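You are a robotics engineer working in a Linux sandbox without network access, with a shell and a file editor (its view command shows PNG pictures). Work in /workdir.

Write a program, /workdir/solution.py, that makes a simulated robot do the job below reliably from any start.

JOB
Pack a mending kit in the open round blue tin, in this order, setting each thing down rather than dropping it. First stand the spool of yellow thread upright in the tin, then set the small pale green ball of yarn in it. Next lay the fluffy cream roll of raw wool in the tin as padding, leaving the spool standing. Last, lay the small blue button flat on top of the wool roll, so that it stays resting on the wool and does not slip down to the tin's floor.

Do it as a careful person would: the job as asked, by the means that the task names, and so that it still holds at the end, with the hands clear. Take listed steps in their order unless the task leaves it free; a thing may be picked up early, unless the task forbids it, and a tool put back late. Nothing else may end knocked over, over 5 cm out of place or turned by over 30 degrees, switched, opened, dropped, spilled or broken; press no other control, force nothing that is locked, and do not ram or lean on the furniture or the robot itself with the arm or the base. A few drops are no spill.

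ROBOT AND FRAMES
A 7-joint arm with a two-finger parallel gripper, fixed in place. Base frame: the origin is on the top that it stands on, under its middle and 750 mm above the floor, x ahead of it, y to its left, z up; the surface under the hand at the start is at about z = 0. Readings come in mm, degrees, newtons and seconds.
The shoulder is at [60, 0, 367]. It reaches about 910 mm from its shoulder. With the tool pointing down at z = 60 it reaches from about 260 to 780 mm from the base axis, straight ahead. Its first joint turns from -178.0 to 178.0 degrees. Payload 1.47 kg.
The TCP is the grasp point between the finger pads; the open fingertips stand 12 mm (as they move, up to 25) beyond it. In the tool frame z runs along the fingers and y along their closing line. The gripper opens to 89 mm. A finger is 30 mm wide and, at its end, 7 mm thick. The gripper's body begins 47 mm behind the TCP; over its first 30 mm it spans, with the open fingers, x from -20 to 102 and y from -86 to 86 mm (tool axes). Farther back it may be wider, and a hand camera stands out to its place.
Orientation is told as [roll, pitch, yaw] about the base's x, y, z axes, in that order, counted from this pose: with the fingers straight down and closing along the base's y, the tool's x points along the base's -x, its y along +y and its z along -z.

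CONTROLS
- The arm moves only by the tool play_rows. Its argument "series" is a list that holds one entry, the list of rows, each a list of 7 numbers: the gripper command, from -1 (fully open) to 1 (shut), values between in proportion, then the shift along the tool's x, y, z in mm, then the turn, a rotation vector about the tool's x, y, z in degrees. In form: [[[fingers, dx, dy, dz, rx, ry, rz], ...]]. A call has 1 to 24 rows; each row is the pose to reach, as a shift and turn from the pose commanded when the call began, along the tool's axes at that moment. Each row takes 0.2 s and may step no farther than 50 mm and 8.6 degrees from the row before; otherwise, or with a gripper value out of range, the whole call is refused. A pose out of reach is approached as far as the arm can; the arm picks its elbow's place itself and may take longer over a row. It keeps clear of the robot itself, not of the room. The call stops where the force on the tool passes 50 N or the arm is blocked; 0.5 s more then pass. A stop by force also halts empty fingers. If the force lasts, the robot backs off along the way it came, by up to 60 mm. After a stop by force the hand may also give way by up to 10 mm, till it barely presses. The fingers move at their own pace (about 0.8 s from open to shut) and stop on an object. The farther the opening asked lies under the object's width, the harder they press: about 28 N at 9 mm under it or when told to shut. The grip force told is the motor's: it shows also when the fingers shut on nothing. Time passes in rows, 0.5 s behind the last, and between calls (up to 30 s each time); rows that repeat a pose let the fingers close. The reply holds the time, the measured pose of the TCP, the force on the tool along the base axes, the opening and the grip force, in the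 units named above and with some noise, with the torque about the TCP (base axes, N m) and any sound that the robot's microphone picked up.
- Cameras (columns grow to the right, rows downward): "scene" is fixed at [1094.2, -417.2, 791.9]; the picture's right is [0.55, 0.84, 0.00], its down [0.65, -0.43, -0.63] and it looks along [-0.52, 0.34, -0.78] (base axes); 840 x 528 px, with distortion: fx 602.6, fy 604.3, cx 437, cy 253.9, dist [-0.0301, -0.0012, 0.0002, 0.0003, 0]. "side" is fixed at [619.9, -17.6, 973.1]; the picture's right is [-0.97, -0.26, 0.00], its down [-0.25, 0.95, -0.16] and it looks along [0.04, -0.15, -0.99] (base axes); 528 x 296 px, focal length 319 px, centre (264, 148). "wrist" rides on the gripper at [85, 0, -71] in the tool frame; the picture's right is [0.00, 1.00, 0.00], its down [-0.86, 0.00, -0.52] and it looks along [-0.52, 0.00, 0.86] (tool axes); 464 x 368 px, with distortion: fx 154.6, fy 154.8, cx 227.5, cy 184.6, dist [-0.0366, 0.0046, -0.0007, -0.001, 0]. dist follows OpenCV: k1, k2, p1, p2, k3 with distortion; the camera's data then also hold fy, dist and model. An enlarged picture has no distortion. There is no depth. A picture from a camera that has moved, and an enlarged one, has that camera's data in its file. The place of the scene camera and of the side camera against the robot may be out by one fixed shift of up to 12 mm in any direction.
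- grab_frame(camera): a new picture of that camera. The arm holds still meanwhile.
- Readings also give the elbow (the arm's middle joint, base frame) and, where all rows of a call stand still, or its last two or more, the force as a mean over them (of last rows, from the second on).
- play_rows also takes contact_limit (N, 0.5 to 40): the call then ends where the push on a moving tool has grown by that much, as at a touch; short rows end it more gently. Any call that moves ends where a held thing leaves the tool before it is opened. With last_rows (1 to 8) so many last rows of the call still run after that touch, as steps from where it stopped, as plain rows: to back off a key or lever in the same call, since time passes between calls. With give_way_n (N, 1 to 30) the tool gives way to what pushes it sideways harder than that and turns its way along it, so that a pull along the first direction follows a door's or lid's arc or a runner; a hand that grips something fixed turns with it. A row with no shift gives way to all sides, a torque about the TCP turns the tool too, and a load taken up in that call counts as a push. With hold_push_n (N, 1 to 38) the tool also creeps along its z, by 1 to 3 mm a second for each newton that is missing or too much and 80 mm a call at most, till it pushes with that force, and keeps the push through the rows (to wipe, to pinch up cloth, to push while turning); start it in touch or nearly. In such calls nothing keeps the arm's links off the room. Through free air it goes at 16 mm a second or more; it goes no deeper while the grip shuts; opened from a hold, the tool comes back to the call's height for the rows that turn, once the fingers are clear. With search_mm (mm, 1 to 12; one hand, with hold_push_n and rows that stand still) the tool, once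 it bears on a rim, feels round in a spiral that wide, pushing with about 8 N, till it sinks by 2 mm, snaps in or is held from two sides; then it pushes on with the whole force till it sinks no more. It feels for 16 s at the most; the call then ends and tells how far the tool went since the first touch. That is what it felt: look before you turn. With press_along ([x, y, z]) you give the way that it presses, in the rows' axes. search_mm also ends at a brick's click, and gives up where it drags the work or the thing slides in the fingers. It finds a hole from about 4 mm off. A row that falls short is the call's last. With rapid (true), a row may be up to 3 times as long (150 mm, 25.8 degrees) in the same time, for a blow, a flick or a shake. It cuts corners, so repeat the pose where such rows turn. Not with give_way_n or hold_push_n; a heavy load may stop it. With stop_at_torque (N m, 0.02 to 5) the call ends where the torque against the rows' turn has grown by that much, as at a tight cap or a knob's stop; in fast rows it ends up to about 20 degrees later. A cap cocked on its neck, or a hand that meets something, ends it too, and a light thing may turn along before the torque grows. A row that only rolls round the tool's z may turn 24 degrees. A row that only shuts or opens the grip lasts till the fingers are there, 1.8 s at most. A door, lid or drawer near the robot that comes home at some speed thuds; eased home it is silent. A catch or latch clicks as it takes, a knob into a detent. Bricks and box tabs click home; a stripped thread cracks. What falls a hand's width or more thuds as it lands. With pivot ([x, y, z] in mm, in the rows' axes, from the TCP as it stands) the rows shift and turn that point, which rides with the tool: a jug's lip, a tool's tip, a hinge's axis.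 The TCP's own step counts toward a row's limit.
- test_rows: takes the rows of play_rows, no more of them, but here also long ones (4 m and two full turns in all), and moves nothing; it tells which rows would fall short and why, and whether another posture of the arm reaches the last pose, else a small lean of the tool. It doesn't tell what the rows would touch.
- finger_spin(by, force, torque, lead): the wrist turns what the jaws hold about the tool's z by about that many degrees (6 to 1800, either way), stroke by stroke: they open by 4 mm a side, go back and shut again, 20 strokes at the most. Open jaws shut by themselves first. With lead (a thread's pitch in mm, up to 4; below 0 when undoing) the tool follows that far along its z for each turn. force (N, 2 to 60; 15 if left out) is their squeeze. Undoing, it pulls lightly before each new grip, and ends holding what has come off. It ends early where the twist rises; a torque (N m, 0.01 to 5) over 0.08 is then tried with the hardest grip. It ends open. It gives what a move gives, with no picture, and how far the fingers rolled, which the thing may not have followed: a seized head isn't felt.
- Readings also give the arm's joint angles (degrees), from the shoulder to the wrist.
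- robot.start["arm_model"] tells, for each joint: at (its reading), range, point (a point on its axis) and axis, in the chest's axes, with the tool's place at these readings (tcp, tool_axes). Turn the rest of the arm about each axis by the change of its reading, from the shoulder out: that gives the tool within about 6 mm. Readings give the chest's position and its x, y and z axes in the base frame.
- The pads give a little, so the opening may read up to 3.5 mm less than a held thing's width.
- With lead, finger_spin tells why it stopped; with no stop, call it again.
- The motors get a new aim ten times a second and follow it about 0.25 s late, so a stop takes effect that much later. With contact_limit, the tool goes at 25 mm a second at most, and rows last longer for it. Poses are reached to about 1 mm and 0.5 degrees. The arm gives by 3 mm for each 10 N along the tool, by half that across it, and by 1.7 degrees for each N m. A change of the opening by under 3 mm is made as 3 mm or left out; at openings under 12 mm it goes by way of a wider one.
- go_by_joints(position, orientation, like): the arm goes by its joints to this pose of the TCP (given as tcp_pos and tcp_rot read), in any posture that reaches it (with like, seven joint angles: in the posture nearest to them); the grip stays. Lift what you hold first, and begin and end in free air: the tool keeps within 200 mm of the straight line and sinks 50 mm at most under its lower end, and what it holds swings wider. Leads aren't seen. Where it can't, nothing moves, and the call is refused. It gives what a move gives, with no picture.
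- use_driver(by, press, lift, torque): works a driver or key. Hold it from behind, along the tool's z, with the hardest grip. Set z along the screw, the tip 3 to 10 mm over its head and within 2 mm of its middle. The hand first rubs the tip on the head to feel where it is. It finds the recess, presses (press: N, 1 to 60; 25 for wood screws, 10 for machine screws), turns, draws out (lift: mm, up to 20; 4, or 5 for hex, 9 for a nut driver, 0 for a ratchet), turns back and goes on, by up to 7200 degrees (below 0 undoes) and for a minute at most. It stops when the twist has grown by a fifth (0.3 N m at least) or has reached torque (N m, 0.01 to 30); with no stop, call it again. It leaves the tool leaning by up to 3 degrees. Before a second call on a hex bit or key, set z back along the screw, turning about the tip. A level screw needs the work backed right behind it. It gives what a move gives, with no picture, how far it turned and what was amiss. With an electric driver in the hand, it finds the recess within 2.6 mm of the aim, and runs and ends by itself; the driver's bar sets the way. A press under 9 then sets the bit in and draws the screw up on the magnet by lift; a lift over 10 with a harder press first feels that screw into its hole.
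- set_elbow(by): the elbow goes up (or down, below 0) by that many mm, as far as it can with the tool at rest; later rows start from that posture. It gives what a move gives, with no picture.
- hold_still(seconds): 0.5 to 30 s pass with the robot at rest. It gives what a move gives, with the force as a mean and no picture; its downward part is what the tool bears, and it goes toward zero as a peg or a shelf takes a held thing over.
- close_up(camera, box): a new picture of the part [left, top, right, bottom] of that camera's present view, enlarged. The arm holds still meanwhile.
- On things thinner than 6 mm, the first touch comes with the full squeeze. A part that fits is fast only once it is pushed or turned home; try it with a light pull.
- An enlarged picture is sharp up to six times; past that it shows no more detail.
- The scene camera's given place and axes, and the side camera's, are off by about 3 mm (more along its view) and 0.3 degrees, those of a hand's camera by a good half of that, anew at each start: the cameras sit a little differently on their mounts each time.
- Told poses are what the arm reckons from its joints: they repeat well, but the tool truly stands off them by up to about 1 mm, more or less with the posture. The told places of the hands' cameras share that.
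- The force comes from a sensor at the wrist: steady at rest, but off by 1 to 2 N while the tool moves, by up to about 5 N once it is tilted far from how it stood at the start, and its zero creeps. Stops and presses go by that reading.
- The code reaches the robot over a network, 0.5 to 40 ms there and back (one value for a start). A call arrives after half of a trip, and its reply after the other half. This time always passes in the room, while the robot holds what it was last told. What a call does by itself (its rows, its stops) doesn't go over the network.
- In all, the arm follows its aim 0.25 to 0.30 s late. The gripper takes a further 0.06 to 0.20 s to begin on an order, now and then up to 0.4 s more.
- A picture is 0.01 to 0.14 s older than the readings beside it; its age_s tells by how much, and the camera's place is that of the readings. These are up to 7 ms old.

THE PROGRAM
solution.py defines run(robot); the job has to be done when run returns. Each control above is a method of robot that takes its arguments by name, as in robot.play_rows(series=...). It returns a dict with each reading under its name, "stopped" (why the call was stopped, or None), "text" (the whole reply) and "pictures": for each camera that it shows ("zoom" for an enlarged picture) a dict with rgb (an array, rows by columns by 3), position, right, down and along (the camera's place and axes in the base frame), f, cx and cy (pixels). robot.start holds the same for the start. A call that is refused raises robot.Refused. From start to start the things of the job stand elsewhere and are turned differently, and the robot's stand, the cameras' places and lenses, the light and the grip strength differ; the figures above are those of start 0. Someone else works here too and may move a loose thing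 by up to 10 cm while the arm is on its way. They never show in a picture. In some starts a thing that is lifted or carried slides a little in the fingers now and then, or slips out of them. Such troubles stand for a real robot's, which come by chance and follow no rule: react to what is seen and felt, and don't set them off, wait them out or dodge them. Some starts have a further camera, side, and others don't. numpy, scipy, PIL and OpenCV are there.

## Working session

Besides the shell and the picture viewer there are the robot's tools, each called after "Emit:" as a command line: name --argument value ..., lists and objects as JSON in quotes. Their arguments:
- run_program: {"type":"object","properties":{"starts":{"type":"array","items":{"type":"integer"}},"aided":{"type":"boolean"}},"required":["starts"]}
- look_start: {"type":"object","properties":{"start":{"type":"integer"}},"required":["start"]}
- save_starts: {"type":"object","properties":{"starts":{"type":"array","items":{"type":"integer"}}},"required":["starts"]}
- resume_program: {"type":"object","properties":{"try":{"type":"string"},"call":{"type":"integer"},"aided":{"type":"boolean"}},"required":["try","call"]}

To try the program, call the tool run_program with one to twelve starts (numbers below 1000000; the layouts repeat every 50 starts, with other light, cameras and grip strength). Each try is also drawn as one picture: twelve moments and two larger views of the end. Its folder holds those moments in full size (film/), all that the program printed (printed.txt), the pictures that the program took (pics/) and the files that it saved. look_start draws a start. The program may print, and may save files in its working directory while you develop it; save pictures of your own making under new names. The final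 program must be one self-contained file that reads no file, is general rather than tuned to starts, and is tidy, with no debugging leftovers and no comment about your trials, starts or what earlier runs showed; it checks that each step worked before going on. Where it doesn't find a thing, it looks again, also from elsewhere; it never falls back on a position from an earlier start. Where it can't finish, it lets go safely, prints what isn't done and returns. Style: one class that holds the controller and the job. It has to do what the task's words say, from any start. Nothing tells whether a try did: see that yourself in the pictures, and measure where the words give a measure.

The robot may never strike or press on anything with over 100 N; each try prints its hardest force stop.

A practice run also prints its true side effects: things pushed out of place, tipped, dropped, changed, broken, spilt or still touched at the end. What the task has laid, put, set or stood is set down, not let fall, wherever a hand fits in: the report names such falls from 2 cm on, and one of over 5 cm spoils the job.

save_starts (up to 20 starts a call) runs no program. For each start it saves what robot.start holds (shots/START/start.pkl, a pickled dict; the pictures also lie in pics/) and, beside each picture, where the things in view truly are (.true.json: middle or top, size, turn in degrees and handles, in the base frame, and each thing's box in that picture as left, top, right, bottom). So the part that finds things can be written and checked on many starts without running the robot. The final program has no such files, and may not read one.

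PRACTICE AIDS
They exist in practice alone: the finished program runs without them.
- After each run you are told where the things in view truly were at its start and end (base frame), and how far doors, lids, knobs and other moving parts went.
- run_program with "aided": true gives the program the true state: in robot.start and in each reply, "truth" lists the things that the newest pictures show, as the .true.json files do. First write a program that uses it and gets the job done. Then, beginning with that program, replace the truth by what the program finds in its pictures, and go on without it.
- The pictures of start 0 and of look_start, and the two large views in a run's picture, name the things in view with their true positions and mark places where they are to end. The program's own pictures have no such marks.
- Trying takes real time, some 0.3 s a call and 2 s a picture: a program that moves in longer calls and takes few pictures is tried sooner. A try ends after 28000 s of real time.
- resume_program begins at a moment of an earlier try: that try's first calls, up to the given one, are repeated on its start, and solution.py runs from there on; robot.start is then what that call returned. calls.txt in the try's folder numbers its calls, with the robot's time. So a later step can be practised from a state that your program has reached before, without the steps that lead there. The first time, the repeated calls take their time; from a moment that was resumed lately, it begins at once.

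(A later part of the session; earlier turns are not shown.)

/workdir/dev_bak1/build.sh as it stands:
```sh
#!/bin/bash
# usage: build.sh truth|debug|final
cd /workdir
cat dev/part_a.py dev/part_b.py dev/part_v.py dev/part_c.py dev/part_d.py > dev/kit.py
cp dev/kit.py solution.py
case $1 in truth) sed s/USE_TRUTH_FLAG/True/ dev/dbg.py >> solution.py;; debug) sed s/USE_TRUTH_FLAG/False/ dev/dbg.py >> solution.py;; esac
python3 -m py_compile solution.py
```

Emit:
run_program --starts '[51,53,56,58,59,60,61,62,63,65]'

```text
start 51: the program ran to its end; ended at 120 s after 74 calls; force stops 0; side effects: none; picture: runs/028_start51/film.png
truly, at the start (base frame, mm): thread spool middle [717.0, 469.0, 22.0], turned 94.0 degrees; bobbin tin middle [470.0, 430.0, 43.0], turned 0.0 degrees; small green yarn ball middle [322.0, 649.0, 14.0]; roll of raw wool middle [666.0, 320.0, 11.0], turned 42.0 degrees; button middle [674.0, 163.0, 2.0], turned 75.0 degrees; grooved heddle bar middle [12.0, 383.0, 31.0], turned -104.0 degrees; warp thread middle [56.0, 426.0, 23.0]; warp thread middle [62.0, 429.0, 23.0]; warp thread middle [50.0, 427.0, 23.0]; warp thread middle [46.0, 428.0, 23.0]; warp thread middle [69.0, 432.0, 23.0]; warp thread middle [40.0, 430.0, 23.0]; warp thread middle [75.0, 435.0, 23.0]; warp thread middle [35.0, 431.0, 23.0]; warp thread middle [81.0, 437.0, 23.0]; warp thread middle [86.0, 436.0, 23.0]
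truly, at the end (base frame, mm): thread spool middle [784.0, 495.0, 22.0], turned 97.0 degrees; bobbin tin middle [470.0, 430.0, 43.0], turned 0.0 degrees; small green yarn ball middle [322.0, 649.0, 14.0]; roll of raw wool middle [666.0, 320.0, 11.0], turned 42.0 degrees; button middle [674.0, 163.0, 2.0], turned 75.0 degrees; thread spool middle [640.0, 435.0, 22.0], turned 0.0 degrees; drum carder crank middle [883.0, 440.0, 106.0], turned to 0.0 degrees (shut 0.0, open 360.0); thread spool middle [640.0, 535.0, 22.0], turned 80.0 degrees; licker-in roller middle [878.0, 336.0, 79.0], turned to 0.0 degrees (shut 0.0, open 360.0); waxing sponge middle [520.0, 290.0, 14.0]; grey and orange skein middle [584.0, 649.0, 17.0]; thick straw skein middle [494.0, 633.0, 27.0]; sanding block middle [370.0, 290.0, 15.0], turned 4.0 degrees
truly, parts that move: licker-in roller turns from 0 (shut) to 360 (open) degrees: 0 at the start, 0 to 0 on the way, 0 at the end; drum carder crank turns from 0 (shut) to 360 (open) degrees: 0 at the start, 0 to 0 on the way, 0 at the end
Stopped: the spool is out of reach
Not done: stand the yellow spool in the tin
Not done: set the green yarn ball in the tin
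Not done: lay the wool roll in the tin
Not done: lay the blue button on the wool

start 53: the program ran to its end; ended at 346 s after 182 calls; force stops 0; side effects: none; picture: runs/028_start53/film.png
truly, at the start (base frame, mm): thread spool middle [716.0, 471.0, 22.0], turned -74.0 degrees; bobbin tin middle [470.0, 430.0, 43.0], turned 0.0 degrees; small green yarn ball middle [322.0, 649.0, 14.0]; roll of raw wool middle [719.0, 240.0, 11.0], turned -27.0 degrees; button middle [671.0, 171.0, 2.0], turned -125.0 degrees; wide shed stick middle [435.0, 195.0, 4.0], turned 0.0 degrees; sanding block middle [370.0, 290.0, 15.0], turned 4.0 degrees; waxing sponge middle [520.0, 290.0, 14.0]; thread spool middle [640.0, 435.0, 22.0], turned 0.0 degrees; warp thread middle [128.0, 425.0, 23.0]
truly, at the end (base frame, mm): thread spool middle [427.0, 466.0, 26.0], turned 66.0 degrees; bobbin tin middle [470.0, 430.0, 43.0], turned 0.0 degrees; small green yarn ball middle [492.0, 396.0, 18.0]; roll of raw wool middle [497.0, 456.0, 15.0], turned 32.0 degrees; button middle [498.0, 455.0, 27.0], turned -107.0 degrees; sanding block middle [370.0, 290.0, 15.0], turned 4.0 degrees; wide shed stick middle [435.0, 195.0, 4.0], turned 0.0 degrees; waxing sponge middle [520.0, 290.0, 14.0]; warp thread middle [128.0, 425.0, 23.0]; warp thread middle [123.0, 426.0, 23.0]; warp thread middle [117.0, 428.0, 23.0]; warp thread middle [113.0, 429.0, 23.0]; warp thread middle [107.0, 430.0, 23.0]; warp thread middle [102.0, 432.0, 23.0]; white skein middle [368.0, 597.0, 19.0]; warp thread middle [96.0, 433.0, 23.0]
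truly, parts that move: licker-in roller turns from 0 (shut) to 360 (open) degrees: 0 at the start, 0 to 0 on the way, 0 at the end; drum carder crank turns from 0 (shut) to 360 (open) degrees: 0 at the start, 0 to 0 on the way, 0 at the end

start 56: the program ran to its end; ended at 402 s after 258 calls; force stops 0; side effects: none; picture: runs/028_start56/film.png
truly, at the start (base frame, mm): thread spool middle [663.0, 487.0, 22.0], turned 97.0 degrees; bobbin tin middle [420.0, 430.0, 43.0], turned 0.0 degrees; small green yarn ball middle [272.0, 649.0, 14.0]; roll of raw wool middle [598.0, 300.0, 11.0], turned 74.0 degrees; button middle [679.0, 426.0, 2.0], turned 167.0 degrees; wide shed stick middle [385.0, 195.0, 4.0], turned 0.0 degrees; waxing sponge middle [470.0, 290.0, 14.0]; sanding block middle [320.0, 290.0, 15.0], turned 4.0 degrees
truly, at the end (base frame, mm): thread spool middle [387.0, 463.0, 26.0], turned 166.0 degrees; bobbin tin middle [420.0, 430.0, 43.0], turned 0.0 degrees; small green yarn ball middle [457.0, 390.0, 18.0]; roll of raw wool middle [445.0, 445.0, 15.0], turned 35.0 degrees; button middle [435.0, 438.0, 27.0], turned -117.0 degrees; sanding block middle [320.0, 290.0, 15.0], turned 4.0 degrees; waxing sponge middle [470.0, 290.0, 14.0]; wide shed stick middle [385.0, 195.0, 4.0], turned 0.0 degrees; warp thread middle [78.0, 425.0, 23.0]; warp thread middle [73.0, 426.0, 23.0]; warp thread middle [67.0, 428.0, 23.0]; warp thread middle [63.0, 429.0, 23.0]; white skein middle [318.0, 597.0, 19.0]; warp thread middle [57.0, 430.0, 23.0]; warp thread middle [52.0, 432.0, 23.0]; thread spool middle [590.0, 435.0, 22.0], turned 0.0 degrees
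truly, parts that move: licker-in roller turns from 0 (shut) to 360 (open) degrees: 0 at the start, 0 to 0 on the way, 0 at the end; drum carder crank turns from 0 (shut) to 360 (open) degrees: 0 at the start, 0 to 0 on the way, 0 at the end

start 58: the program ran to its end; ended at 395 s after 217 calls; force stops 0; side effects: none; picture: runs/028_start58/film.png
truly, at the start (base frame, mm): thread spool middle [657.0, 457.0, 22.0], turned 156.0 degrees; bobbin tin middle [420.0, 430.0, 43.0], turned 0.0 degrees; small green yarn ball middle [272.0, 649.0, 14.0]; roll of raw wool middle [654.0, 172.0, 11.0], turned -96.0 degrees; button middle [417.0, 251.0, 2.0], turned 54.0 degrees; warp thread middle [78.0, 425.0, 23.0]; warp thread middle [73.0, 426.0, 23.0]; warp thread middle [67.0, 428.0, 23.0]; warp thread middle [63.0, 429.0, 23.0]; warp thread middle [57.0, 430.0, 23.0]; warp thread middle [52.0, 432.0, 23.0]; warp thread middle [46.0, 433.0, 23.0]; warp thread middle [42.0, 434.0, 23.0]; warp thread middle [36.0, 436.0, 23.0]; warp thread middle [31.0, 437.0, 23.0]; warp thread middle [25.0, 435.0, 23.0]
truly, at the end (base frame, mm): thread spool middle [375.0, 463.0, 26.0], turned -71.0 degrees; bobbin tin middle [420.0, 430.0, 43.0], turned 0.0 degrees; small green yarn ball middle [457.0, 388.0, 18.0]; roll of raw wool middle [448.0, 444.0, 15.0], turned -131.0 degrees; button middle [451.0, 444.0, 27.0], turned 104.0 degrees; sanding block middle [320.0, 290.0, 15.0], turned 4.0 degrees; waxing sponge middle [470.0, 290.0, 14.0]; wide shed stick middle [385.0, 195.0, 4.0], turned 0.0 degrees; warp thread middle [78.0, 425.0, 23.0]; warp thread middle [73.0, 426.0, 23.0]; warp thread middle [67.0, 428.0, 23.0]; warp thread middle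 [63.0, 429.0, 23.0]; white skein middle [318.0, 597.0, 19.0]; warp thread middle [57.0, 430.0, 23.0]; thread spool middle [590.0, 435.0, 22.0], turned 0.0 degrees; warp thread middle [52.0, 432.0, 23.0]
truly, parts that move: licker-in roller turns from 0 (shut) to 360 (open) degrees: 0 at the start, 0 to 0 on the way, 0 at the end; drum carder crank turns from 0 (shut) to 360 (open) degrees: 0 at the start, 0 to 0 on the way, 0 at the end

start 59: the program ran to its end; ended at 403 s after 216 calls; force stops 0; side effects: none; picture: runs/028_start59/film.png
truly, at the start (base frame, mm): thread spool middle [665.0, 487.0, 22.0], turned -58.0 degrees; bobbin tin middle [420.0, 430.0, 43.0], turned 0.0 degrees; small green yarn ball middle [272.0, 649.0, 14.0]; roll of raw wool middle [590.0, 152.0, 11.0], turned 70.0 degrees; button middle [590.0, 339.0, 2.0], turned -20.0 degrees; wide shed stick middle [385.0, 195.0, 4.0], turned 0.0 degrees; waxing sponge middle [470.0, 290.0, 14.0]; sanding block middle [320.0, 290.0, 15.0], turned 4.0 degrees
truly, at the end (base frame, mm): thread spool middle [353.0, 429.0, 26.0], turned 100.0 degrees; bobbin tin middle [420.0, 430.0, 43.0], turned 0.0 degrees; small green yarn ball middle [459.0, 398.0, 18.0]; roll of raw wool middle [437.0, 454.0, 15.0], turned 50.0 degrees; button middle [437.0, 454.0, 27.0], turned -3.0 degrees; sanding block middle [320.0, 290.0, 15.0], turned 4.0 degrees; waxing sponge middle [470.0, 290.0, 14.0]; wide shed stick middle [385.0, 195.0, 4.0], turned 0.0 degrees; warp thread middle [78.0, 425.0, 23.0]; warp thread middle [73.0, 426.0, 23.0]; warp thread middle [67.0, 428.0, 23.0]; warp thread middle [63.0, 429.0, 23.0]; white skein middle [318.0, 597.0, 19.0]; warp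 thread middle [57.0, 430.0, 23.0]; thread spool middle [590.0, 435.0, 22.0], turned 0.0 degrees; warp thread middle [52.0, 432.0, 23.0]
truly, parts that move: licker-in roller turns from 0 (shut) to 360 (open) degrees: 0 at the start, 0 to 0 on the way, 0 at the end; drum carder crank turns from 0 (shut) to 360 (open) degrees: 0 at the start, 0 to 0 on the way, 0 at the end

start 60: the program ran to its end; ended at 428 s after 227 calls; force stops 0; side effects: none; picture: runs/028_start60/film.png
truly, at the start (base frame, mm): thread spool middle [722.0, 472.0, 22.0], turned 63.0 degrees; bobbin tin middle [470.0, 430.0, 43.0], turned 0.0 degrees; small green yarn ball middle [322.0, 649.0, 14.0]; roll of raw wool middle [657.0, 319.0, 11.0], turned 20.0 degrees; button middle [457.0, 298.0, 2.0], turned 140.0 degrees; wide shed stick middle [435.0, 195.0, 4.0], turned 0.0 degrees; waxing sponge middle [520.0, 290.0, 14.0]; sanding block middle [370.0, 290.0, 15.0], turned 4.0 degrees; thread spool middle [640.0, 435.0, 22.0], turned 0.0 degrees
truly, at the end (base frame, mm): thread spool middle [426.0, 466.0, 26.0], turned 127.0 degrees; bobbin tin middle [470.0, 430.0, 43.0], turned 0.0 degrees; small green yarn ball middle [503.0, 403.0, 18.0]; roll of raw wool middle [497.0, 455.0, 15.0], turned 46.0 degrees; button middle [495.0, 452.0, 27.0], turned 97.0 degrees; sanding block middle [370.0, 290.0, 15.0], turned 4.0 degrees; wide shed stick middle [435.0, 195.0, 4.0], turned 0.0 degrees; waxing sponge middle [521.0, 290.0, 14.0]; warp thread middle [128.0, 425.0, 23.0]; warp thread middle [123.0, 426.0, 23.0]; warp thread middle [117.0, 428.0, 23.0]; warp thread middle [113.0, 429.0, 23.0]; warp thread middle [107.0, 430.0, 23.0]; warp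 thread middle [102.0, 432.0, 23.0]; white skein middle [368.0, 597.0, 19.0]; warp thread middle [96.0, 433.0, 23.0]
truly, parts that move: licker-in roller turns from 0 (shut) to 360 (open) degrees: 0 at the start, 0 to 0 on the way, 0 at the end; drum carder crank turns from 0 (shut) to 360 (open) degrees: 0 at the start, 0 to 0 on the way, 0 at the end

start 61: the program ran to its end; ended at 332 s after 182 calls; force stops 0; side effects: none; picture: runs/028_start61/film.png
truly, at the start (base frame, mm): thread spool middle [704.0, 473.0, 22.0], turned 63.0 degrees; bobbin tin middle [470.0, 430.0, 43.0], turned 0.0 degrees; small green yarn ball middle [322.0, 649.0, 14.0]; roll of raw wool middle [640.0, 211.0, 11.0], turned 57.0 degrees; button middle [714.0, 227.0, 2.0], turned -103.0 degrees; sanding block middle [370.0, 290.0, 15.0], turned 4.0 degrees; waxing sponge middle [520.0, 290.0, 14.0]; wide shed stick middle [435.0, 195.0, 4.0], turned 0.0 degrees; thread spool middle [640.0, 435.0, 22.0], turned 0.0 degrees; white skein middle [368.0, 597.0, 19.0]; thread spool middle [640.0, 535.0, 22.0], turned 80.0 degrees; warp thread middle [128.0, 425.0, 23.0]; thick straw skein middle [494.0, 633.0, 27.0]; warp thread middle [123.0, 426.0, 23.0]
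truly, at the end (base frame, mm): thread spool middle [425.0, 466.0, 26.0], turned -173.0 degrees; bobbin tin middle [470.0, 430.0, 43.0], turned 0.0 degrees; small green yarn ball middle [504.0, 389.0, 18.0]; roll of raw wool middle [498.0, 446.0, 15.0], turned 46.0 degrees; button middle [497.0, 444.0, 27.0], turned -112.0 degrees; sanding block middle [370.0, 290.0, 15.0], turned 4.0 degrees; wide shed stick middle [435.0, 195.0, 4.0], turned 0.0 degrees; waxing sponge middle [520.0, 290.0, 14.0]; warp thread middle [128.0, 425.0, 23.0]; warp thread middle [123.0, 426.0, 23.0]; warp thread middle [117.0, 428.0, 23.0]; warp thread middle [113.0, 429.0, 23.0]; warp thread middle [107.0, 430.0, 23.0]; warp thread middle [102.0, 432.0, 23.0]; white skein middle [368.0, 597.0, 19.0]; warp thread middle [96.0, 433.0, 23.0]
truly, parts that move: licker-in roller turns from 0 (shut) to 360 (open) degrees: 0 at the start, 0 to 0 on the way, 0 at the end; drum carder crank turns from 0 (shut) to 360 (open) degrees: 0 at the start, 0 to 0 on the way, 0 at the end

start 62: the program ran to its end; ended at 386 s after 201 calls; force stops 0; side effects: none; picture: runs/028_start62/film.png
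truly, at the start (base frame, mm): thread spool middle [670.0, 469.0, 22.0], turned 119.0 degrees; bobbin tin middle [420.0, 430.0, 43.0], turned 0.0 degrees; small green yarn ball middle [272.0, 649.0, 14.0]; roll of raw wool middle [567.0, 318.0, 11.0], turned 108.0 degrees; button middle [671.0, 262.0, 2.0], turned 163.0 degrees; warp thread middle [78.0, 425.0, 23.0]; warp thread middle [73.0, 426.0, 23.0]; warp thread middle [67.0, 428.0, 23.0]; warp thread middle [63.0, 429.0, 23.0]; warp thread middle [57.0, 430.0, 23.0]; warp thread middle [52.0, 432.0, 23.0]; warp thread middle [46.0, 433.0, 23.0]; white skein middle [318.0, 597.0, 19.0]; warp thread middle [42.0, 434.0, 23.0]; warp thread middle [36.0, 436.0, 23.0]; warp thread middle [31.0, 437.0, 23.0]
truly, at the end (base frame, mm): thread spool middle [377.0, 476.0, 26.0], turned -83.0 degrees; bobbin tin middle [420.0, 430.0, 43.0], turned 0.0 degrees; small green yarn ball middle [458.0, 389.0, 18.0]; roll of raw wool middle [449.0, 448.0, 15.0], turned 50.0 degrees; button middle [450.0, 445.0, 27.0], turned 153.0 degrees; sanding block middle [320.0, 290.0, 15.0], turned 4.0 degrees; waxing sponge middle [470.0, 290.0, 14.0]; wide shed stick middle [385.0, 195.0, 4.0], turned 0.0 degrees; warp thread middle [78.0, 425.0, 23.0]; warp thread middle [73.0, 426.0, 23.0]; warp thread middle [67.0, 428.0, 23.0]; warp thread middle [63.0, 429.0, 23.0]; white skein middle [318.0, 597.0, 19.0]; warp thread middle [57.0, 430.0, 23.0]; thread spool middle [590.0, 435.0, 22.0], turned 0.0 degrees; warp thread middle [52.0, 432.0, 23.0]
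truly, parts that move: licker-in roller turns from 0 (shut) to 360 (open) degrees: 0 at the start, 0 to 0 on the way, 0 at the end; drum carder crank turns from 0 (shut) to 360 (open) degrees: 0 at the start, 0 to 0 on the way, 0 at the end

start 63: the program ran to its end; ended at 357 s after 186 calls; force stops 0; side effects: none; picture: runs/028_start63/film.png
truly, at the start (base frame, mm): thread spool middle [618.0, 485.0, 22.0], turned 40.0 degrees; bobbin tin middle [420.0, 430.0, 43.0], turned 0.0 degrees; small green yarn ball middle [272.0, 649.0, 14.0]; roll of raw wool middle [659.0, 243.0, 11.0], turned -13.0 degrees; button middle [672.0, 448.0, 2.0], turned 49.0 degrees; wide shed stick middle [385.0, 195.0, 4.0], turned 0.0 degrees; waxing sponge middle [470.0, 290.0, 14.0]; sanding block middle [320.0, 290.0, 15.0], turned 4.0 degrees
truly, at the end (base frame, mm): thread spool middle [373.0, 463.0, 26.0], turned 179.0 degrees; bobbin tin middle [420.0, 430.0, 43.0], turned 0.0 degrees; small green yarn ball middle [457.0, 388.0, 18.0]; roll of raw wool middle [447.0, 446.0, 15.0], turned -130.0 degrees; button middle [440.0, 439.0, 27.0], turned -89.0 degrees; sanding block middle [320.0, 290.0, 15.0], turned 4.0 degrees; wide shed stick middle [385.0, 195.0, 4.0], turned 0.0 degrees; waxing sponge middle [470.0, 290.0, 14.0]; warp thread middle [78.0, 425.0, 23.0]; warp thread middle [73.0, 426.0, 23.0]; warp thread middle [67.0, 428.0, 23.0]; warp thread middle [63.0, 429.0, 23.0]; white skein middle [318.0, 597.0, 19.0]; warp thread middle [57.0, 430.0, 23.0]; warp thread middle [52.0, 432.0, 23.0]; thread spool middle [590.0, 435.0, 22.0], turned 0.0 degrees
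truly, parts that move: licker-in roller turns from 0 (shut) to 360 (open) degrees: 0 at the start, 0 to 0 on the way, 0 at the end; drum carder crank turns from 0 (shut) to 360 (open) degrees: 0 at the start, 0 to 0 on the way, 0 at the end

start 65: the program ran to its end; ended at 366 s after 195 calls; force stops 0; side effects: none; picture: runs/028_start65/film.png
truly, at the start (base frame, mm): thread spool middle [709.0, 467.0, 22.0], turned 73.0 degrees; bobbin tin middle [470.0, 430.0, 43.0], turned 0.0 degrees; small green yarn ball middle [322.0, 649.0, 14.0]; roll of raw wool middle [676.0, 344.0, 11.0], turned -3.0 degrees; button middle [608.0, 477.0, 2.0], turned 73.0 degrees; sanding block middle [370.0, 290.0, 15.0], turned 4.0 degrees; waxing sponge middle [520.0, 290.0, 14.0]; wide shed stick middle [435.0, 195.0, 4.0], turned 0.0 degrees; white skein middle [368.0, 597.0, 19.0]; thread spool middle [640.0, 435.0, 22.0], turned 0.0 degrees; warp thread middle [128.0, 425.0, 23.0]; warp thread middle [123.0, 426.0, 23.0]; thick straw skein middle [494.0, 633.0, 27.0]; warp thread middle [117.0, 428.0, 23.0]; warp thread middle [113.0, 429.0, 23.0]; thread spool middle [640.0, 535.0, 22.0], turned 80.0 degrees
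truly, at the end (base frame, mm): thread spool middle [425.0, 479.0, 26.0], turned -138.0 degrees; bobbin tin middle [470.0, 430.0, 43.0], turned 0.0 degrees; small green yarn ball middle [503.0, 386.0, 18.0]; roll of raw wool middle [496.0, 445.0, 15.0], turned 46.0 degrees; button middle [495.0, 444.0, 27.0], turned 121.0 degrees; sanding block middle [370.0, 290.0, 15.0], turned 4.0 degrees; wide shed stick middle [435.0, 195.0, 4.0], turned 0.0 degrees; waxing sponge middle [520.0, 290.0, 14.0]; warp thread middle [128.0, 425.0, 23.0]; warp thread middle [123.0, 426.0, 23.0]; warp thread middle [117.0, 428.0, 23.0]; warp thread middle [113.0, 429.0, 23.0]; warp thread middle [107.0, 430.0, 23.0]; warp thread middle [102.0, 432.0, 23.0]; warp thread middle [96.0, 433.0, 23.0]; white skein middle [368.0, 597.0, 19.0]
truly, parts that move: licker-in roller turns from 0 (shut) to 360 (open) degrees: 0 at the start, 0 to 0 on the way, 0 at the end; drum carder crank turns from 0 (shut) to 360 (open) degrees: 0 at the start, 0 to 0 on the way, 0 at the end
```

```bash
cd /workdir; ls; cat dev/build.sh; cat dev/lg.sh; ls tries 2>/dev/null | tail
```

```text
__pycache__
dev
dev_bak1
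dev_bak2
dev_bak3
pics
runs
shots
solution.py
start0
#!/bin/bash
# usage: build.sh debug|final
cd /workdir
cat dev/part_a.py dev/part_b.py dev/part_v.py dev/part_c.py dev/part_d.py > dev/kit.py
cp dev/kit.py solution.py
case $1 in debug) cat dev/dbg.py >> solution.py;; esac
[ -n "$2" ] && cat dev/$2 >> solution.py
python3 -m py_compile solution.py
#!/bin/bash
# compact logs: lg.sh run starts...
r=$1; shift
for s in "$@"; do echo "== $s"; grep -v -E "INSPECT|PUT .* True|PICK .* True|touch -?[01]\.|  spot|  tin" /workdir/runs/${r}_start$s/log.txt | sed -E 's/  +/ /g; s/yaw-out/y/; s/ lift.*cpu/ cpu/; s/ \[[0-9]+, [0-9]+\]$//; s/\.0([],])/\1/g; s/stopped in row [0-9]+: //' | cut -c1-170 | awk '{k=$0; sub(/^[0-9.]+ /,"",k); if($2=="way" && $13+0<3 && $15+0>8) next; print}' | head -${N:-16}; done
```

```bash
cd /workdir; ls runs | tail -14; N=30 dev/lg.sh 028 51 56 58 59 60
```

```text
027_start67
027_start70
027_start73
027_start88
028_start51
028_start53
028_start56
028_start58
028_start59
028_start60
028_start61
028_start62
028_start63
028_start65
== 51
33.9 lens error [0.9 2.7]
49.8 way spool y 144 lean 42 gap 44 cost 8.6 total 8.9 least 10.8 spare 14 [711.5 469.7 41.3] cpu 5.0
82.4 PICK spool False gap 0.0 
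106.5 NO WAY
106.5 PICK spool False gap 43.9 
120.4 NO WAY
== 56
26.8 lens error [-2.4 2.7]
58.0 PICK spool False gap 44.0 
166.9 way ball y 64 lean 32 gap 52 cost 2.4 total 5.6 least 4.6 spare 69 [276.7 649.6 32. ] cpu 5.8
275.8 way wool y -14 lean 0 gap 49 cost 2.8 total 11.0 least 2.5 spare 125 [447. 446.9 30. ] cpu 13.8
338.2 way button y -136 lean 33 gap 34 cost 5.5 total 10.1 least 8.4 spare 38 [680.3 425.3 29.1] cpu 3.6
369.7 way button y -74 lean 33 gap 32 cost 9.0 total 9.1 least 8.2 spare 87 [435.1 438.1 54.1] cpu 0.7
== 58
34.8 lens error [-2.6 2.1]
49.8 way spool y 120 lean 33 gap 44 cost 5.4 total 5.8 least 15.7 spare 15 [653.6 459.6 42.2] cpu 6.9
81.3 PICK spool False gap 0.0 
180.0 way ball y 64 lean 32 gap 52 cost 2.4 total 7.7 least 3.4 spare 70 [277.4 648.2 32. ] cpu 5.8
291.7 way wool y 1 lean 0 gap 49 cost 1.8 total 2.4 least 7.1 spare 125 [448.6 445.8 30. ] cpu 11.0
368.6 way button y 4 lean 6 gap 32 cost 0.2 total 0.5 least 7.6 spare 106 [448.1 441.6 51.4] cpu 0.2
== 59
27.0 lens error [1.8 0.7]
59.3 PICK spool False gap 43.7 
78.5 way spool y -8 lean 54 gap 44 cost 36.1 total 87.7 least -1.2 spare 1 [714.3 535.3 43.8] cpu 2.1
103.8 way spool y 131 lean 54 gap 38 cost 6.1 total 17.7 least 1.1 spare 9 [374.3 432. 47.8] cpu 9.1
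136.0 way spool y 131 lean 54 gap 38 cost 6.1 total 18.1 least 1.0 spare 8 [376.3 431.8 47.8] cpu 9.3
203.5 way ball y -112 lean 6 gap 52 cost 0.6 total 5.2 least 3.8 spare 18 [272.6 655.6 29.3] cpu 5.1
== 60
27.4 lens error [-0.5 2.4]
43.2 way spool y -41 lean 54 gap 44 cost 7.2 total 7.6 least 9.0 spare 14 [711. 474.1 41.8] cpu 4.0
61.3 PICK spool False gap 44.1 
78.8 way spool y -136 lean 23 gap 44 cost 3.0 total 3.1 least 15.5 spare 9 [718.8 394.8 43.5] cpu 3.5
158.2 way ball y -112 lean 6 gap 52 cost 0.7 total 10.2 least 1.5 spare 22 [324.4 652.1 29.3] cpu 5.5
266.0 way wool y 0 lean 0 gap 49 cost 2.2 total 6.8 least 4.3 spare 83 [498.8 457.7 30. ] cpu 14.5
319.4 way button y 55 lean 12 gap 27 cost 4.7 total 8.5 least 4.2 spare 214 [459.2 305.6 27.5] cpu 16.1
348.5 PICK button False gap 27.3 
363.9 way button y 55 lean 12 gap 30 cost 1.9 total 7.2 least 3.4 spare 214 [459.5 305.7 27.5] cpu 15.8
```

```bash
cd /workdir; wc -l dev/kit.py; cat dev/part_a.py dev/part_b.py
```

```text
894 dev/kit.py
"""Pack a mending kit into the blue tin: spool, yarn ball, wool roll, and a button on the wool.

Lengths are in mm and angles in degrees, in the base frame. Things are found in the hand camera's
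pictures, and what stands around them is measured by stereo. Each grip and each way down is the one
that keeps a model of the hand clearest of it. Things are set down by touch and checked by sight.
"""
import contextlib
import itertools

import cv2
import numpy as np
from scipy.spatial import KDTree
from scipy.spatial.transform import Rotation

UP = np.array([0.0, 0.0, 1.0])
LEVEL = np.array([1.0, 1.0, 0.0])

# The robot: the tool's axes with the fingers down, the lens in those axes, and the arm's measures.
DOWN_AXES = np.diag([-1.0, 1.0, -1.0])
LENS, LENS_TILT = np.array([85.0, 0.0, -71.0]), 31.2
SHOULDER = np.array([60.0, 0.0, 367.0])
ARM_LENGTH, WRIST_BACK, WRIST_SIDE = 648.0, 246.8, 76.0
FULL_GAP = 88.8
# The height of the TCP between places, and the heights of the lens for looking down.
SAFE_HEIGHT, VIEW_HEIGHT, SEARCH_HEIGHT, SURVEY_HEIGHT = 250.0, 350.0, 420.0, 470.0

# The tin; the things' length, width and height, and the finger gaps at which each one is held.
TIN_RADIUS, TIN_HEIGHT, TIN_FLOOR, TIN_WALL = 97.0, 85.0, 4.0, 6.0
SIZE = {"spool": (28, 28, 43), "ball": (37, 37, 29), "wool": (84, 39, 21), "button": (22, 22, 4)}
HELD_GAP = {"spool": (20, 32), "ball": (18, 33), "wool": (29, 52), "button": (16, 25)}
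STEPS = {"spool": "stand the yellow spool in the tin", "ball": "set the green yarn ball in the tin",
         "wool": "lay the wool roll in the tin", "button": "lay the blue button on the wool"}
# Seeing them: the score of a sure match, and the height of the outline that is matched.
LIKENESS = {"spool": 0.85, "ball": 0.6, "wool": 0.58, "button": 0.62}
OUTLINE_HEIGHT = {"spool": 42.0, "ball": 14.5, "wool": 10.5, "button": 3.0}
# Taking them: the hand's tilts, and for each thing the least one that keeps the camera off the table.
TILTS = (-48, -45, -42, -38, -33, -28, -23, -18, -12, -6, 0, 6, 12, 18, 24, 28, 32, 36, 39, 42, 45, 48, 51, 54)
LEAST_TILT = {"spool": -48, "ball": -18, "button": -33}
# Where each thing best lies, from the tin's middle: away from the robot, and to its left.
BEST_SPOT = {"spool": (-5, 58), "ball": (-10, -54), "wool": (20, 0)}


class MendingKit:
    """The arm's controller, its eyes and the packing job."""

    def __init__(self, robot):
        self.robot = robot
        self.state = robot.start
        self.grip = -1.0
        self.lens_error = np.zeros(2)
        self.overview = None
        self.tin = None
        self.last_seen = {}
        self.failed_grips = []
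        self.packed = {}
        self.clutter = np.empty((0, 3))
        self.held = None
        self.way = None

    # ------------------------------------------------------------------ geometry

    @staticmethod
    def unit(angle):
        return np.array([np.cos(np.radians(angle)), np.sin(np.radians(angle)), 0.0])

    @staticmethod
    def heading(vector):
        return np.degrees(np.arctan2(vector[1], vector[0]))

    @staticmethod
    def apart(one, other):
        """The level distance between two points, or from many points to one."""
        return np.hypot(*(one - other).T[:2])

    @staticmethod
    def wrapped(angle):
        return (angle + 180) % 360 - 180

    def in_tin(self, point):
        return self.apart(point, self.tin) < TIN_RADIUS

    def outward(self, point):
        """The heading from the shoulder to a point."""
        return self.heading(point - SHOULDER)

    def beside(self, point, ahead, left):
        """The place on the table some way beyond a point and to its left, as seen from the shoulder."""
        return point * LEVEL + ahead * self.unit(self.outward(point)) + left * self.unit(self.outward(point) + 90)

    @staticmethod
    def leaned(yaw, lean):
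        """Tool axes with the camera on the side `yaw` and the fingers leaning toward the vector `lean`."""
        level = Rotation.from_euler("z", yaw + 180, degrees=True)
        return (Rotation.from_rotvec([lean[1], -lean[0], 0], degrees=True) * level).as_matrix() @ DOWN_AXES

    def tilted(self, yaw, tilt, sideways=0.0):
        """Tool axes tilted about the closing line; a positive tilt lifts the camera."""
        return self.leaned(yaw, tilt * self.unit(yaw) + sideways * self.unit(yaw + 90))

    def yaw_and_lean(self, axes):
        """The inverse of `leaned`."""
        lean = self.unit(self.heading(axes[:, 2])) * np.degrees(np.arccos(np.clip(-axes[2, 2], -1, 1)))
        return self.heading(Rotation.from_rotvec([-lean[1], lean[0], 0], degrees=True).apply(axes[:, 0])), lean

    @staticmethod
    def wrist(point, axes):
        """Where the wrist joint is when the TCP is at a pose."""
        back = point - WRIST_BACK * axes[:, 2]
        out = back - SHOULDER
        out -= (out @ axes[:, 2]) * axes[:, 2]
        return back - WRIST_SIDE * out / np.linalg.norm(out)

    def spare_reach(self, point, axes):
        """How much farther the arm could stretch at this pose; below zero where it is out of reach."""
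        span = np.linalg.norm(self.wrist(point, axes) - SHOULDER)
        return min(ARM_LENGTH - span, span - 200)

    # ------------------------------------------------------------------ motion

    def pose(self):
        turn = Rotation.from_euler("xyz", self.state["tcp_rot"], degrees=True)
        return np.array(self.state["tcp_pos"], float), turn.as_matrix() @ DOWN_AXES

    def play(self, path, **options):
        """Run through up to 24 poses; False if the call was stopped or fell short."""
        start, axes = self.pose()
        rows = [[self.grip, *axes.T @ (point - start), *Rotation.from_matrix(axes.T @ turned).as_rotvec(degrees=True)]
                for point, turned in path]
        self.state = self.robot.play_rows(series=[np.array(rows).tolist()], **options)
        return not self.state["stopped"] and "out of reach" not in self.state["text"]

    def route(self, begin, end, step):
        """Poses on a straight line, rolling the way that the last joint has room for."""
        (start, now), (target, axes) = begin, end
        (yaw, lean), (end_yaw, end_lean) = self.yaw_and_lean(now), self.yaw_and_lean(axes)
        roll = self.state["joint angles"][6] + self.wrapped(self.outward(target) - self.outward(start))
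        turn = self.wrapped(end_yaw - yaw)
        turn = min((turn - 360, turn, turn + 360), key=lambda t: abs(roll - t) + 0.2 * abs(t))
        count = int(max(np.linalg.norm(target - start) / step, (abs(turn) + np.linalg.norm(end_lean - lean)) / 7)) + 1
        return [(start + s * (target - start), self.leaned(yaw + s * turn, lean + s * (end_lean - lean)))
                for s in np.linspace(0, 1, count + 1)[1:]]

    def move(self, target, axes=None, step=40.0, rest=0, **options):
        """Go straight to a pose and stay for `rest` rows; False if stopped."""
        path = self.route(self.pose(), (target, self.pose()[1] if axes is None else axes), step)
        path += path[-1:] * rest
        return all(self.play(path[k:k + 24], **options) for k in range(0, len(path), 24))

    @staticmethod
    def on_way(way, height):
        """The point of a way in at some height."""
        return np.array([np.interp(height, way["corners"][:, 2], values) for values in way["corners"].T])

    def follow(self, height, step=20.0, rest=0, **options):
        """Go up or down the present way in to some height; False if stopped."""
        now = self.pose()[0][2]
        low, high = sorted((now, height))
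        corners = [c for c in self.way["corners"] if low + 2 < c[2] < high - 2][::1 if height > now else -1]
        return (all(self.move(corner, self.way["axes"], step, **options) for corner in corners)
                and self.move(self.on_way(self.way, height), self.way["axes"], step, rest, **options))

    def rise(self):
        """Bring the hand above everything on the table, leaving the way it came in."""
        if self.way and not self.follow(SAFE_HEIGHT):
            self.follow(SAFE_HEIGHT)
        self.way = None
        point = self.pose()[0]
        if point[2] < SAFE_HEIGHT - 15:
            self.move(point * LEVEL + SAFE_HEIGHT * UP)

    def twisted(self):
        return abs(self.state["joint angles"][2]) > 55

    def unwind(self):
        """Undo a twisted posture, which would cost the arm its reach, where the upper arm stands upright."""
        if self.twisted():
            out = self.outward(self.pose()[0])
            self.move(SHOULDER * LEVEL + 440 * self.unit(out) + 290 * UP, self.tilted(out, 0))
            self.state = self.robot.set_elbow(by=300)
            with contextlib.suppress(self.robot.Refused):
                self.state = self.robot.go_by_joints(position=self.state["tcp_pos"], orientation=self.state["tcp_rot"],
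                                                     like=[out, 0, 0, 125, 0, 55, 0])

    def travel(self, point, axes):
        """Go to a pose above everything on the table, anew if the arm arrives twisted; False if stopped."""
        self.rise()
        for _ in range(2):
            self.unwind()
            arrived = self.move(point, axes, rest=3)
            if arrived and not self.twisted():
                break
        return arrived

    def set_gap(self, gap):
        self.grip = float(np.clip(1 - 2 * gap / FULL_GAP, -1, 1))

    def fingers(self, gap):
        self.set_gap(gap)
        self.play([self.pose()] * 3)

    def touch_down(self, point, axes, beyond):
        """Sink to where a touch is expected, and up to `beyond` farther; the height of the touch, or None."""
        last = self.pose()[0][2]
        while not self.move(point - beyond * UP, axes, step=0.8, contact_limit=2.0):
            height = self.pose()[0][2]
            if height < point[2] + 2 or height > last - 1:
                return height
            last = height
        return None

    # ------------------------------------------------------------------ room for the hand

    @staticmethod
    def tip(gap):
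        """How far the fingertips stand beyond the TCP."""
        return np.sqrt(55.0 ** 2 - (gap / 2 - 8.9) ** 2) - 30

    def hand(self, gap):
        """Rounded boxes (middle, half size, radius, in tool axes) that cover the hand's half at y > 0."""
        side, tip = gap / 2, self.tip(gap)
        hinge, knuckle = np.array([side + 11, tip - 46]), np.array([44.5 + 0.44 * gap, -41 - 0.27 * gap])
        finger = [[0, side + 3.5, tip - 19, 15, 3.5, 19, 0], [0, side + 9.5, tip - 27, 8, 3.5, 19, 0],
                  [0, side + 6, tip - 56, 8, 5, 10, 6], [0, knuckle[0] - 8, knuckle[1] - 14, 2, 5, 14, 5]]
        link = [[0, *(hinge + share * (knuckle - hinge)), 2, 2, 2, 5] for share in (0.25, 0.5, 0.75)]
        body = [[0, 0, -70, 16, 41, 14, 10], [0, 0, -115, 17, 33, 25, 18], [0, 0, -205, 0, 0, 45, 44],
                [-43, 0, -105, 12, 19, 25, 0]]
        camera = [[91, 0, -81, 5, 4, 5, 11]] + [[x, 0, z, 0, 0, 0, 11] for x, z in ((72, -95), (55, -107), (40, -118))]
        return np.array(finger + link + body + camera, np.float32)

    def clearance(self, point, axes, parts, cloud):
        """The least distance, up to 20, from the hand's parts and the wrist to the cloud's points."""
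        if not len(cloud) or cloud[:, 2].max() < point[2] - 60:
            return 20.0
        local = ((cloud - point) @ axes).astype(np.float32).T
        local[1] = np.abs(local[1])
        near = local[:, (local[0] > -85) & (local[0] < 128) & (local[1] < 105) & (local[2] < 85)]
        least = min(20.0, np.linalg.norm(cloud - self.wrist(point, axes), axis=1).min() - 55)
        if near.size:
            out = np.abs(near[None] - parts[:, :3, None]) - parts[:, 3:6, None]
            gaps = np.sqrt((np.maximum(out, 0) ** 2).sum(1)) + np.minimum(out.max(1), 0) - parts[:, 6:]
            least = min(least, gaps.min())
        return float(least)

    def crowding(self, points, axes, parts, clouds, budget=np.inf):
        """A cost for coming near the low and the tall obstacles, counted up to a budget, and the least clearance."""
        low = tall = 20.0
        for point in points:
            low = min(low, self.clearance(point, axes, parts, clouds[0]))
            tall = min(tall, self.clearance(point, axes, parts, clouds[1]))
            cost = max(0, 9 - low) ** 2 / 6 + max(0, 16 - tall) ** 2 / 8
            if cost > budget:
                break
        return cost, min(low, tall)

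    def circle(self, centre, radius, levels):
        angles = np.arange(0, 360, 280 / radius)
        return np.array([centre * LEVEL + radius * self.unit(a) + z * UP for a in angles for z in levels])

    def outline(self, name, thing):
        """Points on a known thing's surface."""
        length, width, height = SIZE[name]
        levels = thing["at"][2] + height * np.array([0.3, 0.65, 1])
        return np.vstack([self.circle(thing["at"] + shift * self.unit(thing["yaw"]), width / 2, levels)
                          for shift in np.arange(width - length, length - width + 1, 15) / 2])

    def obstacles(self, without=None):
        """The points that the hand has to keep off, and those to give a wider berth: tall things and the spool."""
        wall = [self.circle(self.tin, TIN_RADIUS - inset, np.linspace(5, TIN_HEIGHT, 9)) for inset in (TIN_WALL, 0)]
        inside = {name: self.outline(name, thing) for name, thing in self.packed.items() if name != without}
        spool = inside.pop("spool", np.empty((0, 3)))
        outside = self.clutter[self.apart(self.clutter, self.tin) > TIN_RADIUS + 7]
        tall = outside[:, 2] >= 60
        return np.vstack([*wall, outside[~tall], *inside.values()]), np.vstack([outside[tall], spool])

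    def ways(self, point, axes):
        """Ways out from a pose (up, aside or back, and up again), as their cost and their corners."""
        yaw = self.yaw_and_lean(axes)[0]
        legs = [(40, -axes[:, 2]), (14, -axes[:, 2])]
        legs += [(40, self.unit(yaw + side) + 0.3 * UP) for side in (180, 135, 225, 90, 270)]
        for length in (0, 35, 70, 120):
            for lift, direction in legs if length else legs[:1]:
                turn = point + lift * UP
                corner = turn + length * direction
                corners = np.array([point, turn, corner, corner * LEVEL + max(SAFE_HEIGHT, corner[2]) * UP])
                if min(self.spare_reach(c, axes) for c in corners) > 1:
                    yield self.apart(corner, point) / 100 + (40 - lift) / 50, corners

    def best_way(self, options, clouds, keep=40):
        """Of the options (cost, point, axes, parts, load), the cheapest one, with a way in to it."""
        ranked = []
        for option in sorted(options, key=lambda o: o["cost"]):
            if len(ranked) >= keep and option["cost"] > ranked[keep - 1]["total"]:
                break
            spare = self.spare_reach(option["point"], option["axes"])
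            if spare > 1:
                cost, least = self.crowding([option["point"]], option["axes"], option["parts"], clouds)
                ranked.append(dict(option, total=option["cost"] + cost + max(0, 10 - spare) ** 2 / 15, least=least))
                ranked.sort(key=lambda o: o["total"])
        best = dict(total=np.inf)
        for option in ranked[:keep]:
            parts = np.vstack([option["parts"], option["load"]])
            for detour, corners in self.ways(option["point"], option["axes"]):
                budget = 2 * (best["total"] - option["total"] - detour)
                if budget > 0:
                    points = np.vstack([np.linspace(a, b, int(np.linalg.norm(b - a) / 14) + 1, endpoint=False)
                                        for a, b in zip(corners[1:], corners[2:])])
                    cost, least = self.crowding(points, option["axes"], parts, clouds, budget)
                    if cost < budget:
                        best = dict(option, total=option["total"] + detour + cost / 2, corners=corners,
                                    least=min(least, option["least"]))
        return best if "corners" in best else None

    # ------------------------------------------------------------------ pictures and stereo

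    @staticmethod
    def plane_map(picture, height):
        """The homography from (x, y) at some height to a picture's pixels."""
        fx, fy = picture["f"], picture.get("fy", picture["f"])
        lens = np.array([[fx, 0, picture["cx"]], [0, fy, picture["cy"]], [0, 0, 1]])
        camera = lens @ np.array([picture["right"], picture["down"], picture["along"]])
        return np.column_stack([camera[:, :2], camera @ (height * UP - picture["position"])])

    def photo(self, box):
        """An enlarged picture from the hand camera, with the camera's place corrected."""
        picture = self.robot.close_up(camera="wrist", box=[int(side) for side in box])["pictures"]["zoom"]
        return dict(picture, position=picture["position"] - self.lens_error @ [picture["right"], picture["down"]])

    def wide_photo(self):
        """The part of the hand camera's view that the hand leaves free."""
        return self.photo((98, 0, 365, 215))

    def photo_of(self, point, radius):
        """A close-up that shows at least `radius` around a point."""
        camera = self.robot.start["pictures"]["wrist"]
        tcp, axes = self.pose()
        x, y, z = axes.T @ (point - tcp) - LENS
        sine, cosine = np.sin(np.radians(LENS_TILT)), np.cos(np.radians(LENS_TILT))
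        scale = camera["f"] / (z * cosine - x * sine)
        size = np.array(camera["rgb"].shape[1::-1])
        half = np.minimum(max(radius * scale, 31) * size / size[1], size / 2)
        middle = np.clip([camera["cx"] + y * scale, camera["cy"] - (x * cosine + z * sine) * scale], half, size - half)
        return self.photo(np.r_[middle - half, middle + half])

    def look_down(self, lens, yaw):
        """Bring the hand camera to a place, looking straight down, or as near to it as the arm reaches."""
        axes = self.tilted(yaw, LENS_TILT)
        point = lens - axes @ LENS
        while self.spare_reach(point, axes) < 15:
            point = point + 10 * self.unit(self.outward(point)) * (1 if self.apart(point, SHOULDER) < 550 else -1)
        if not self.travel(point, axes):
            raise RuntimeError("the arm was stopped on its way to a viewpoint")

    def heights(self, first, second, top):
        """The height of each pixel of the first picture, from a second one taken a step aside."""
        rows, columns = first["rgb"].shape[:2]
        warp = self.plane_map(second, 0) @ np.linalg.inv(self.plane_map(first, 0))
        other = cv2.warpPerspective(second["rgb"], warp, (columns, rows), flags=cv2.INTER_CUBIC | cv2.WARP_INVERSE_MAP)
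        base = np.array([first["right"], first["down"]]) @ (second["position"] - first["position"])
        quarters = round(self.heading(base) / 90)
        depth, scale = first["position"][2], first["f"] * np.linalg.norm(base)
        span = int((scale / (depth - top) - scale / depth + 6) / 16 + 1) * 16
        pair = [np.uint8(255 * (np.rot90(rgb, quarters) / 255) ** 0.6) for rgb in (first["rgb"], other)]
        pair = [cv2.copyMakeBorder(rgb, 0, 0, span, 8, cv2.BORDER_CONSTANT) for rgb in pair]
        matcher = cv2.StereoSGBM_create(-6, span, 3, P1=108, P2=864, disp12MaxDiff=1, preFilterCap=31,
                                        uniquenessRatio=8, speckleWindowSize=60, speckleRange=1,
                                        mode=cv2.STEREO_SGBM_MODE_HH)
        shift = np.rot90(matcher.compute(*pair)[:, span:-8], -quarters) / 16.0
        return np.where(shift >= -6, depth - scale / (shift + scale / depth), np.nan)

    def cloud(self, pictures, top, cell):
        """Points above the table on which two stereo pairs agree, one to a cell."""
        first = pictures[0]
        one, other = (self.heights(first, picture, top) for picture in pictures[1:])
        height = (one + other) / 2
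        solid = np.uint8((np.abs(one - other) < 10) & (np.minimum(one, other) > 5))
        speck = max(4, round(4.2 * first["f"] / first["position"][2]))
        rows, columns = np.nonzero(cv2.morphologyEx(solid, cv2.MORPH_OPEN, np.ones((speck, speck))))
        rays = (np.outer(columns - first["cx"], first["right"]) + np.outer(rows - first["cy"], first["down"])
                + first["f"] * first["along"])
        points = first["position"] + rays * ((height[rows, columns] - first["position"][2]) / rays[:, 2])[:, None]
        below = np.minimum(points[:, 2] / 3, 11)[:, None] * UP
        points = np.vstack([points, points - below, points - 2 * below])
        _, index, counts = np.unique(points // [cell, cell, 2 * cell], axis=0, return_inverse=True, return_counts=True)
        sums = np.column_stack([np.bincount(index.ravel(), values) for values in points.T])
        return (sums / counts[:, None])[counts > 4]

    def stereo_steps(self, picture, length):
        """Take the camera a step to the side of where it took a picture, and then a step behind it."""
        point, axes = self.pose()
        for aside in (picture["right"], picture["down"]):
            yield self.move(point + length * aside * LEVEL, axes, rest=3)

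    def tall_things(self, point):
        """Points on the tall things around a point, seen from high enough to have them all in view."""
        first = self.look_at(point, self.outward(point), 100, SURVEY_HEIGHT)
        points = self.cloud([first] + [self.wide_photo() for _ in self.stereo_steps(first, 48)], 260, 7)
        return points[(points[:, 2] > 90) & (self.apart(points, point) < 330)]

    def map_clutter(self, name, thing, wide, close):
        """Measure what stands around a thing, from near by and from high above."""
        wides, closes = [wide], [close]
        for _ in self.stereo_steps(close, 32):
            wides.append(self.wide_photo())
            closes.append(self.photo_of(thing["at"], 85))
        far, near = self.cloud(wides, 235, 6), self.cloud(closes, 100, 3)
        far_off, near_off = (np.maximum(self.apart(points, thing["at"]), points[:, 2]) for points in (far, near))
        points = np.vstack([far[(far_off > 60) & (far_off < 330)], near[near_off <= 62]])
        length, width, height = SIZE[name]
        along, across = (np.abs((points - thing["at"]) @ self.unit(thing["yaw"] + turn)) for turn in (0, 90))
        own = np.hypot(np.maximum(along - (length - width) / 2, 0), across) < width / 2 + (10 if name == "wool" else 6)
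        points = points[~own | (points[:, 2] > height + 25)]
        tall = self.tall_things(thing["at"])
        self.clutter = np.vstack([points, tall[KDTree(points).query(tall)[0] > 12]])
```

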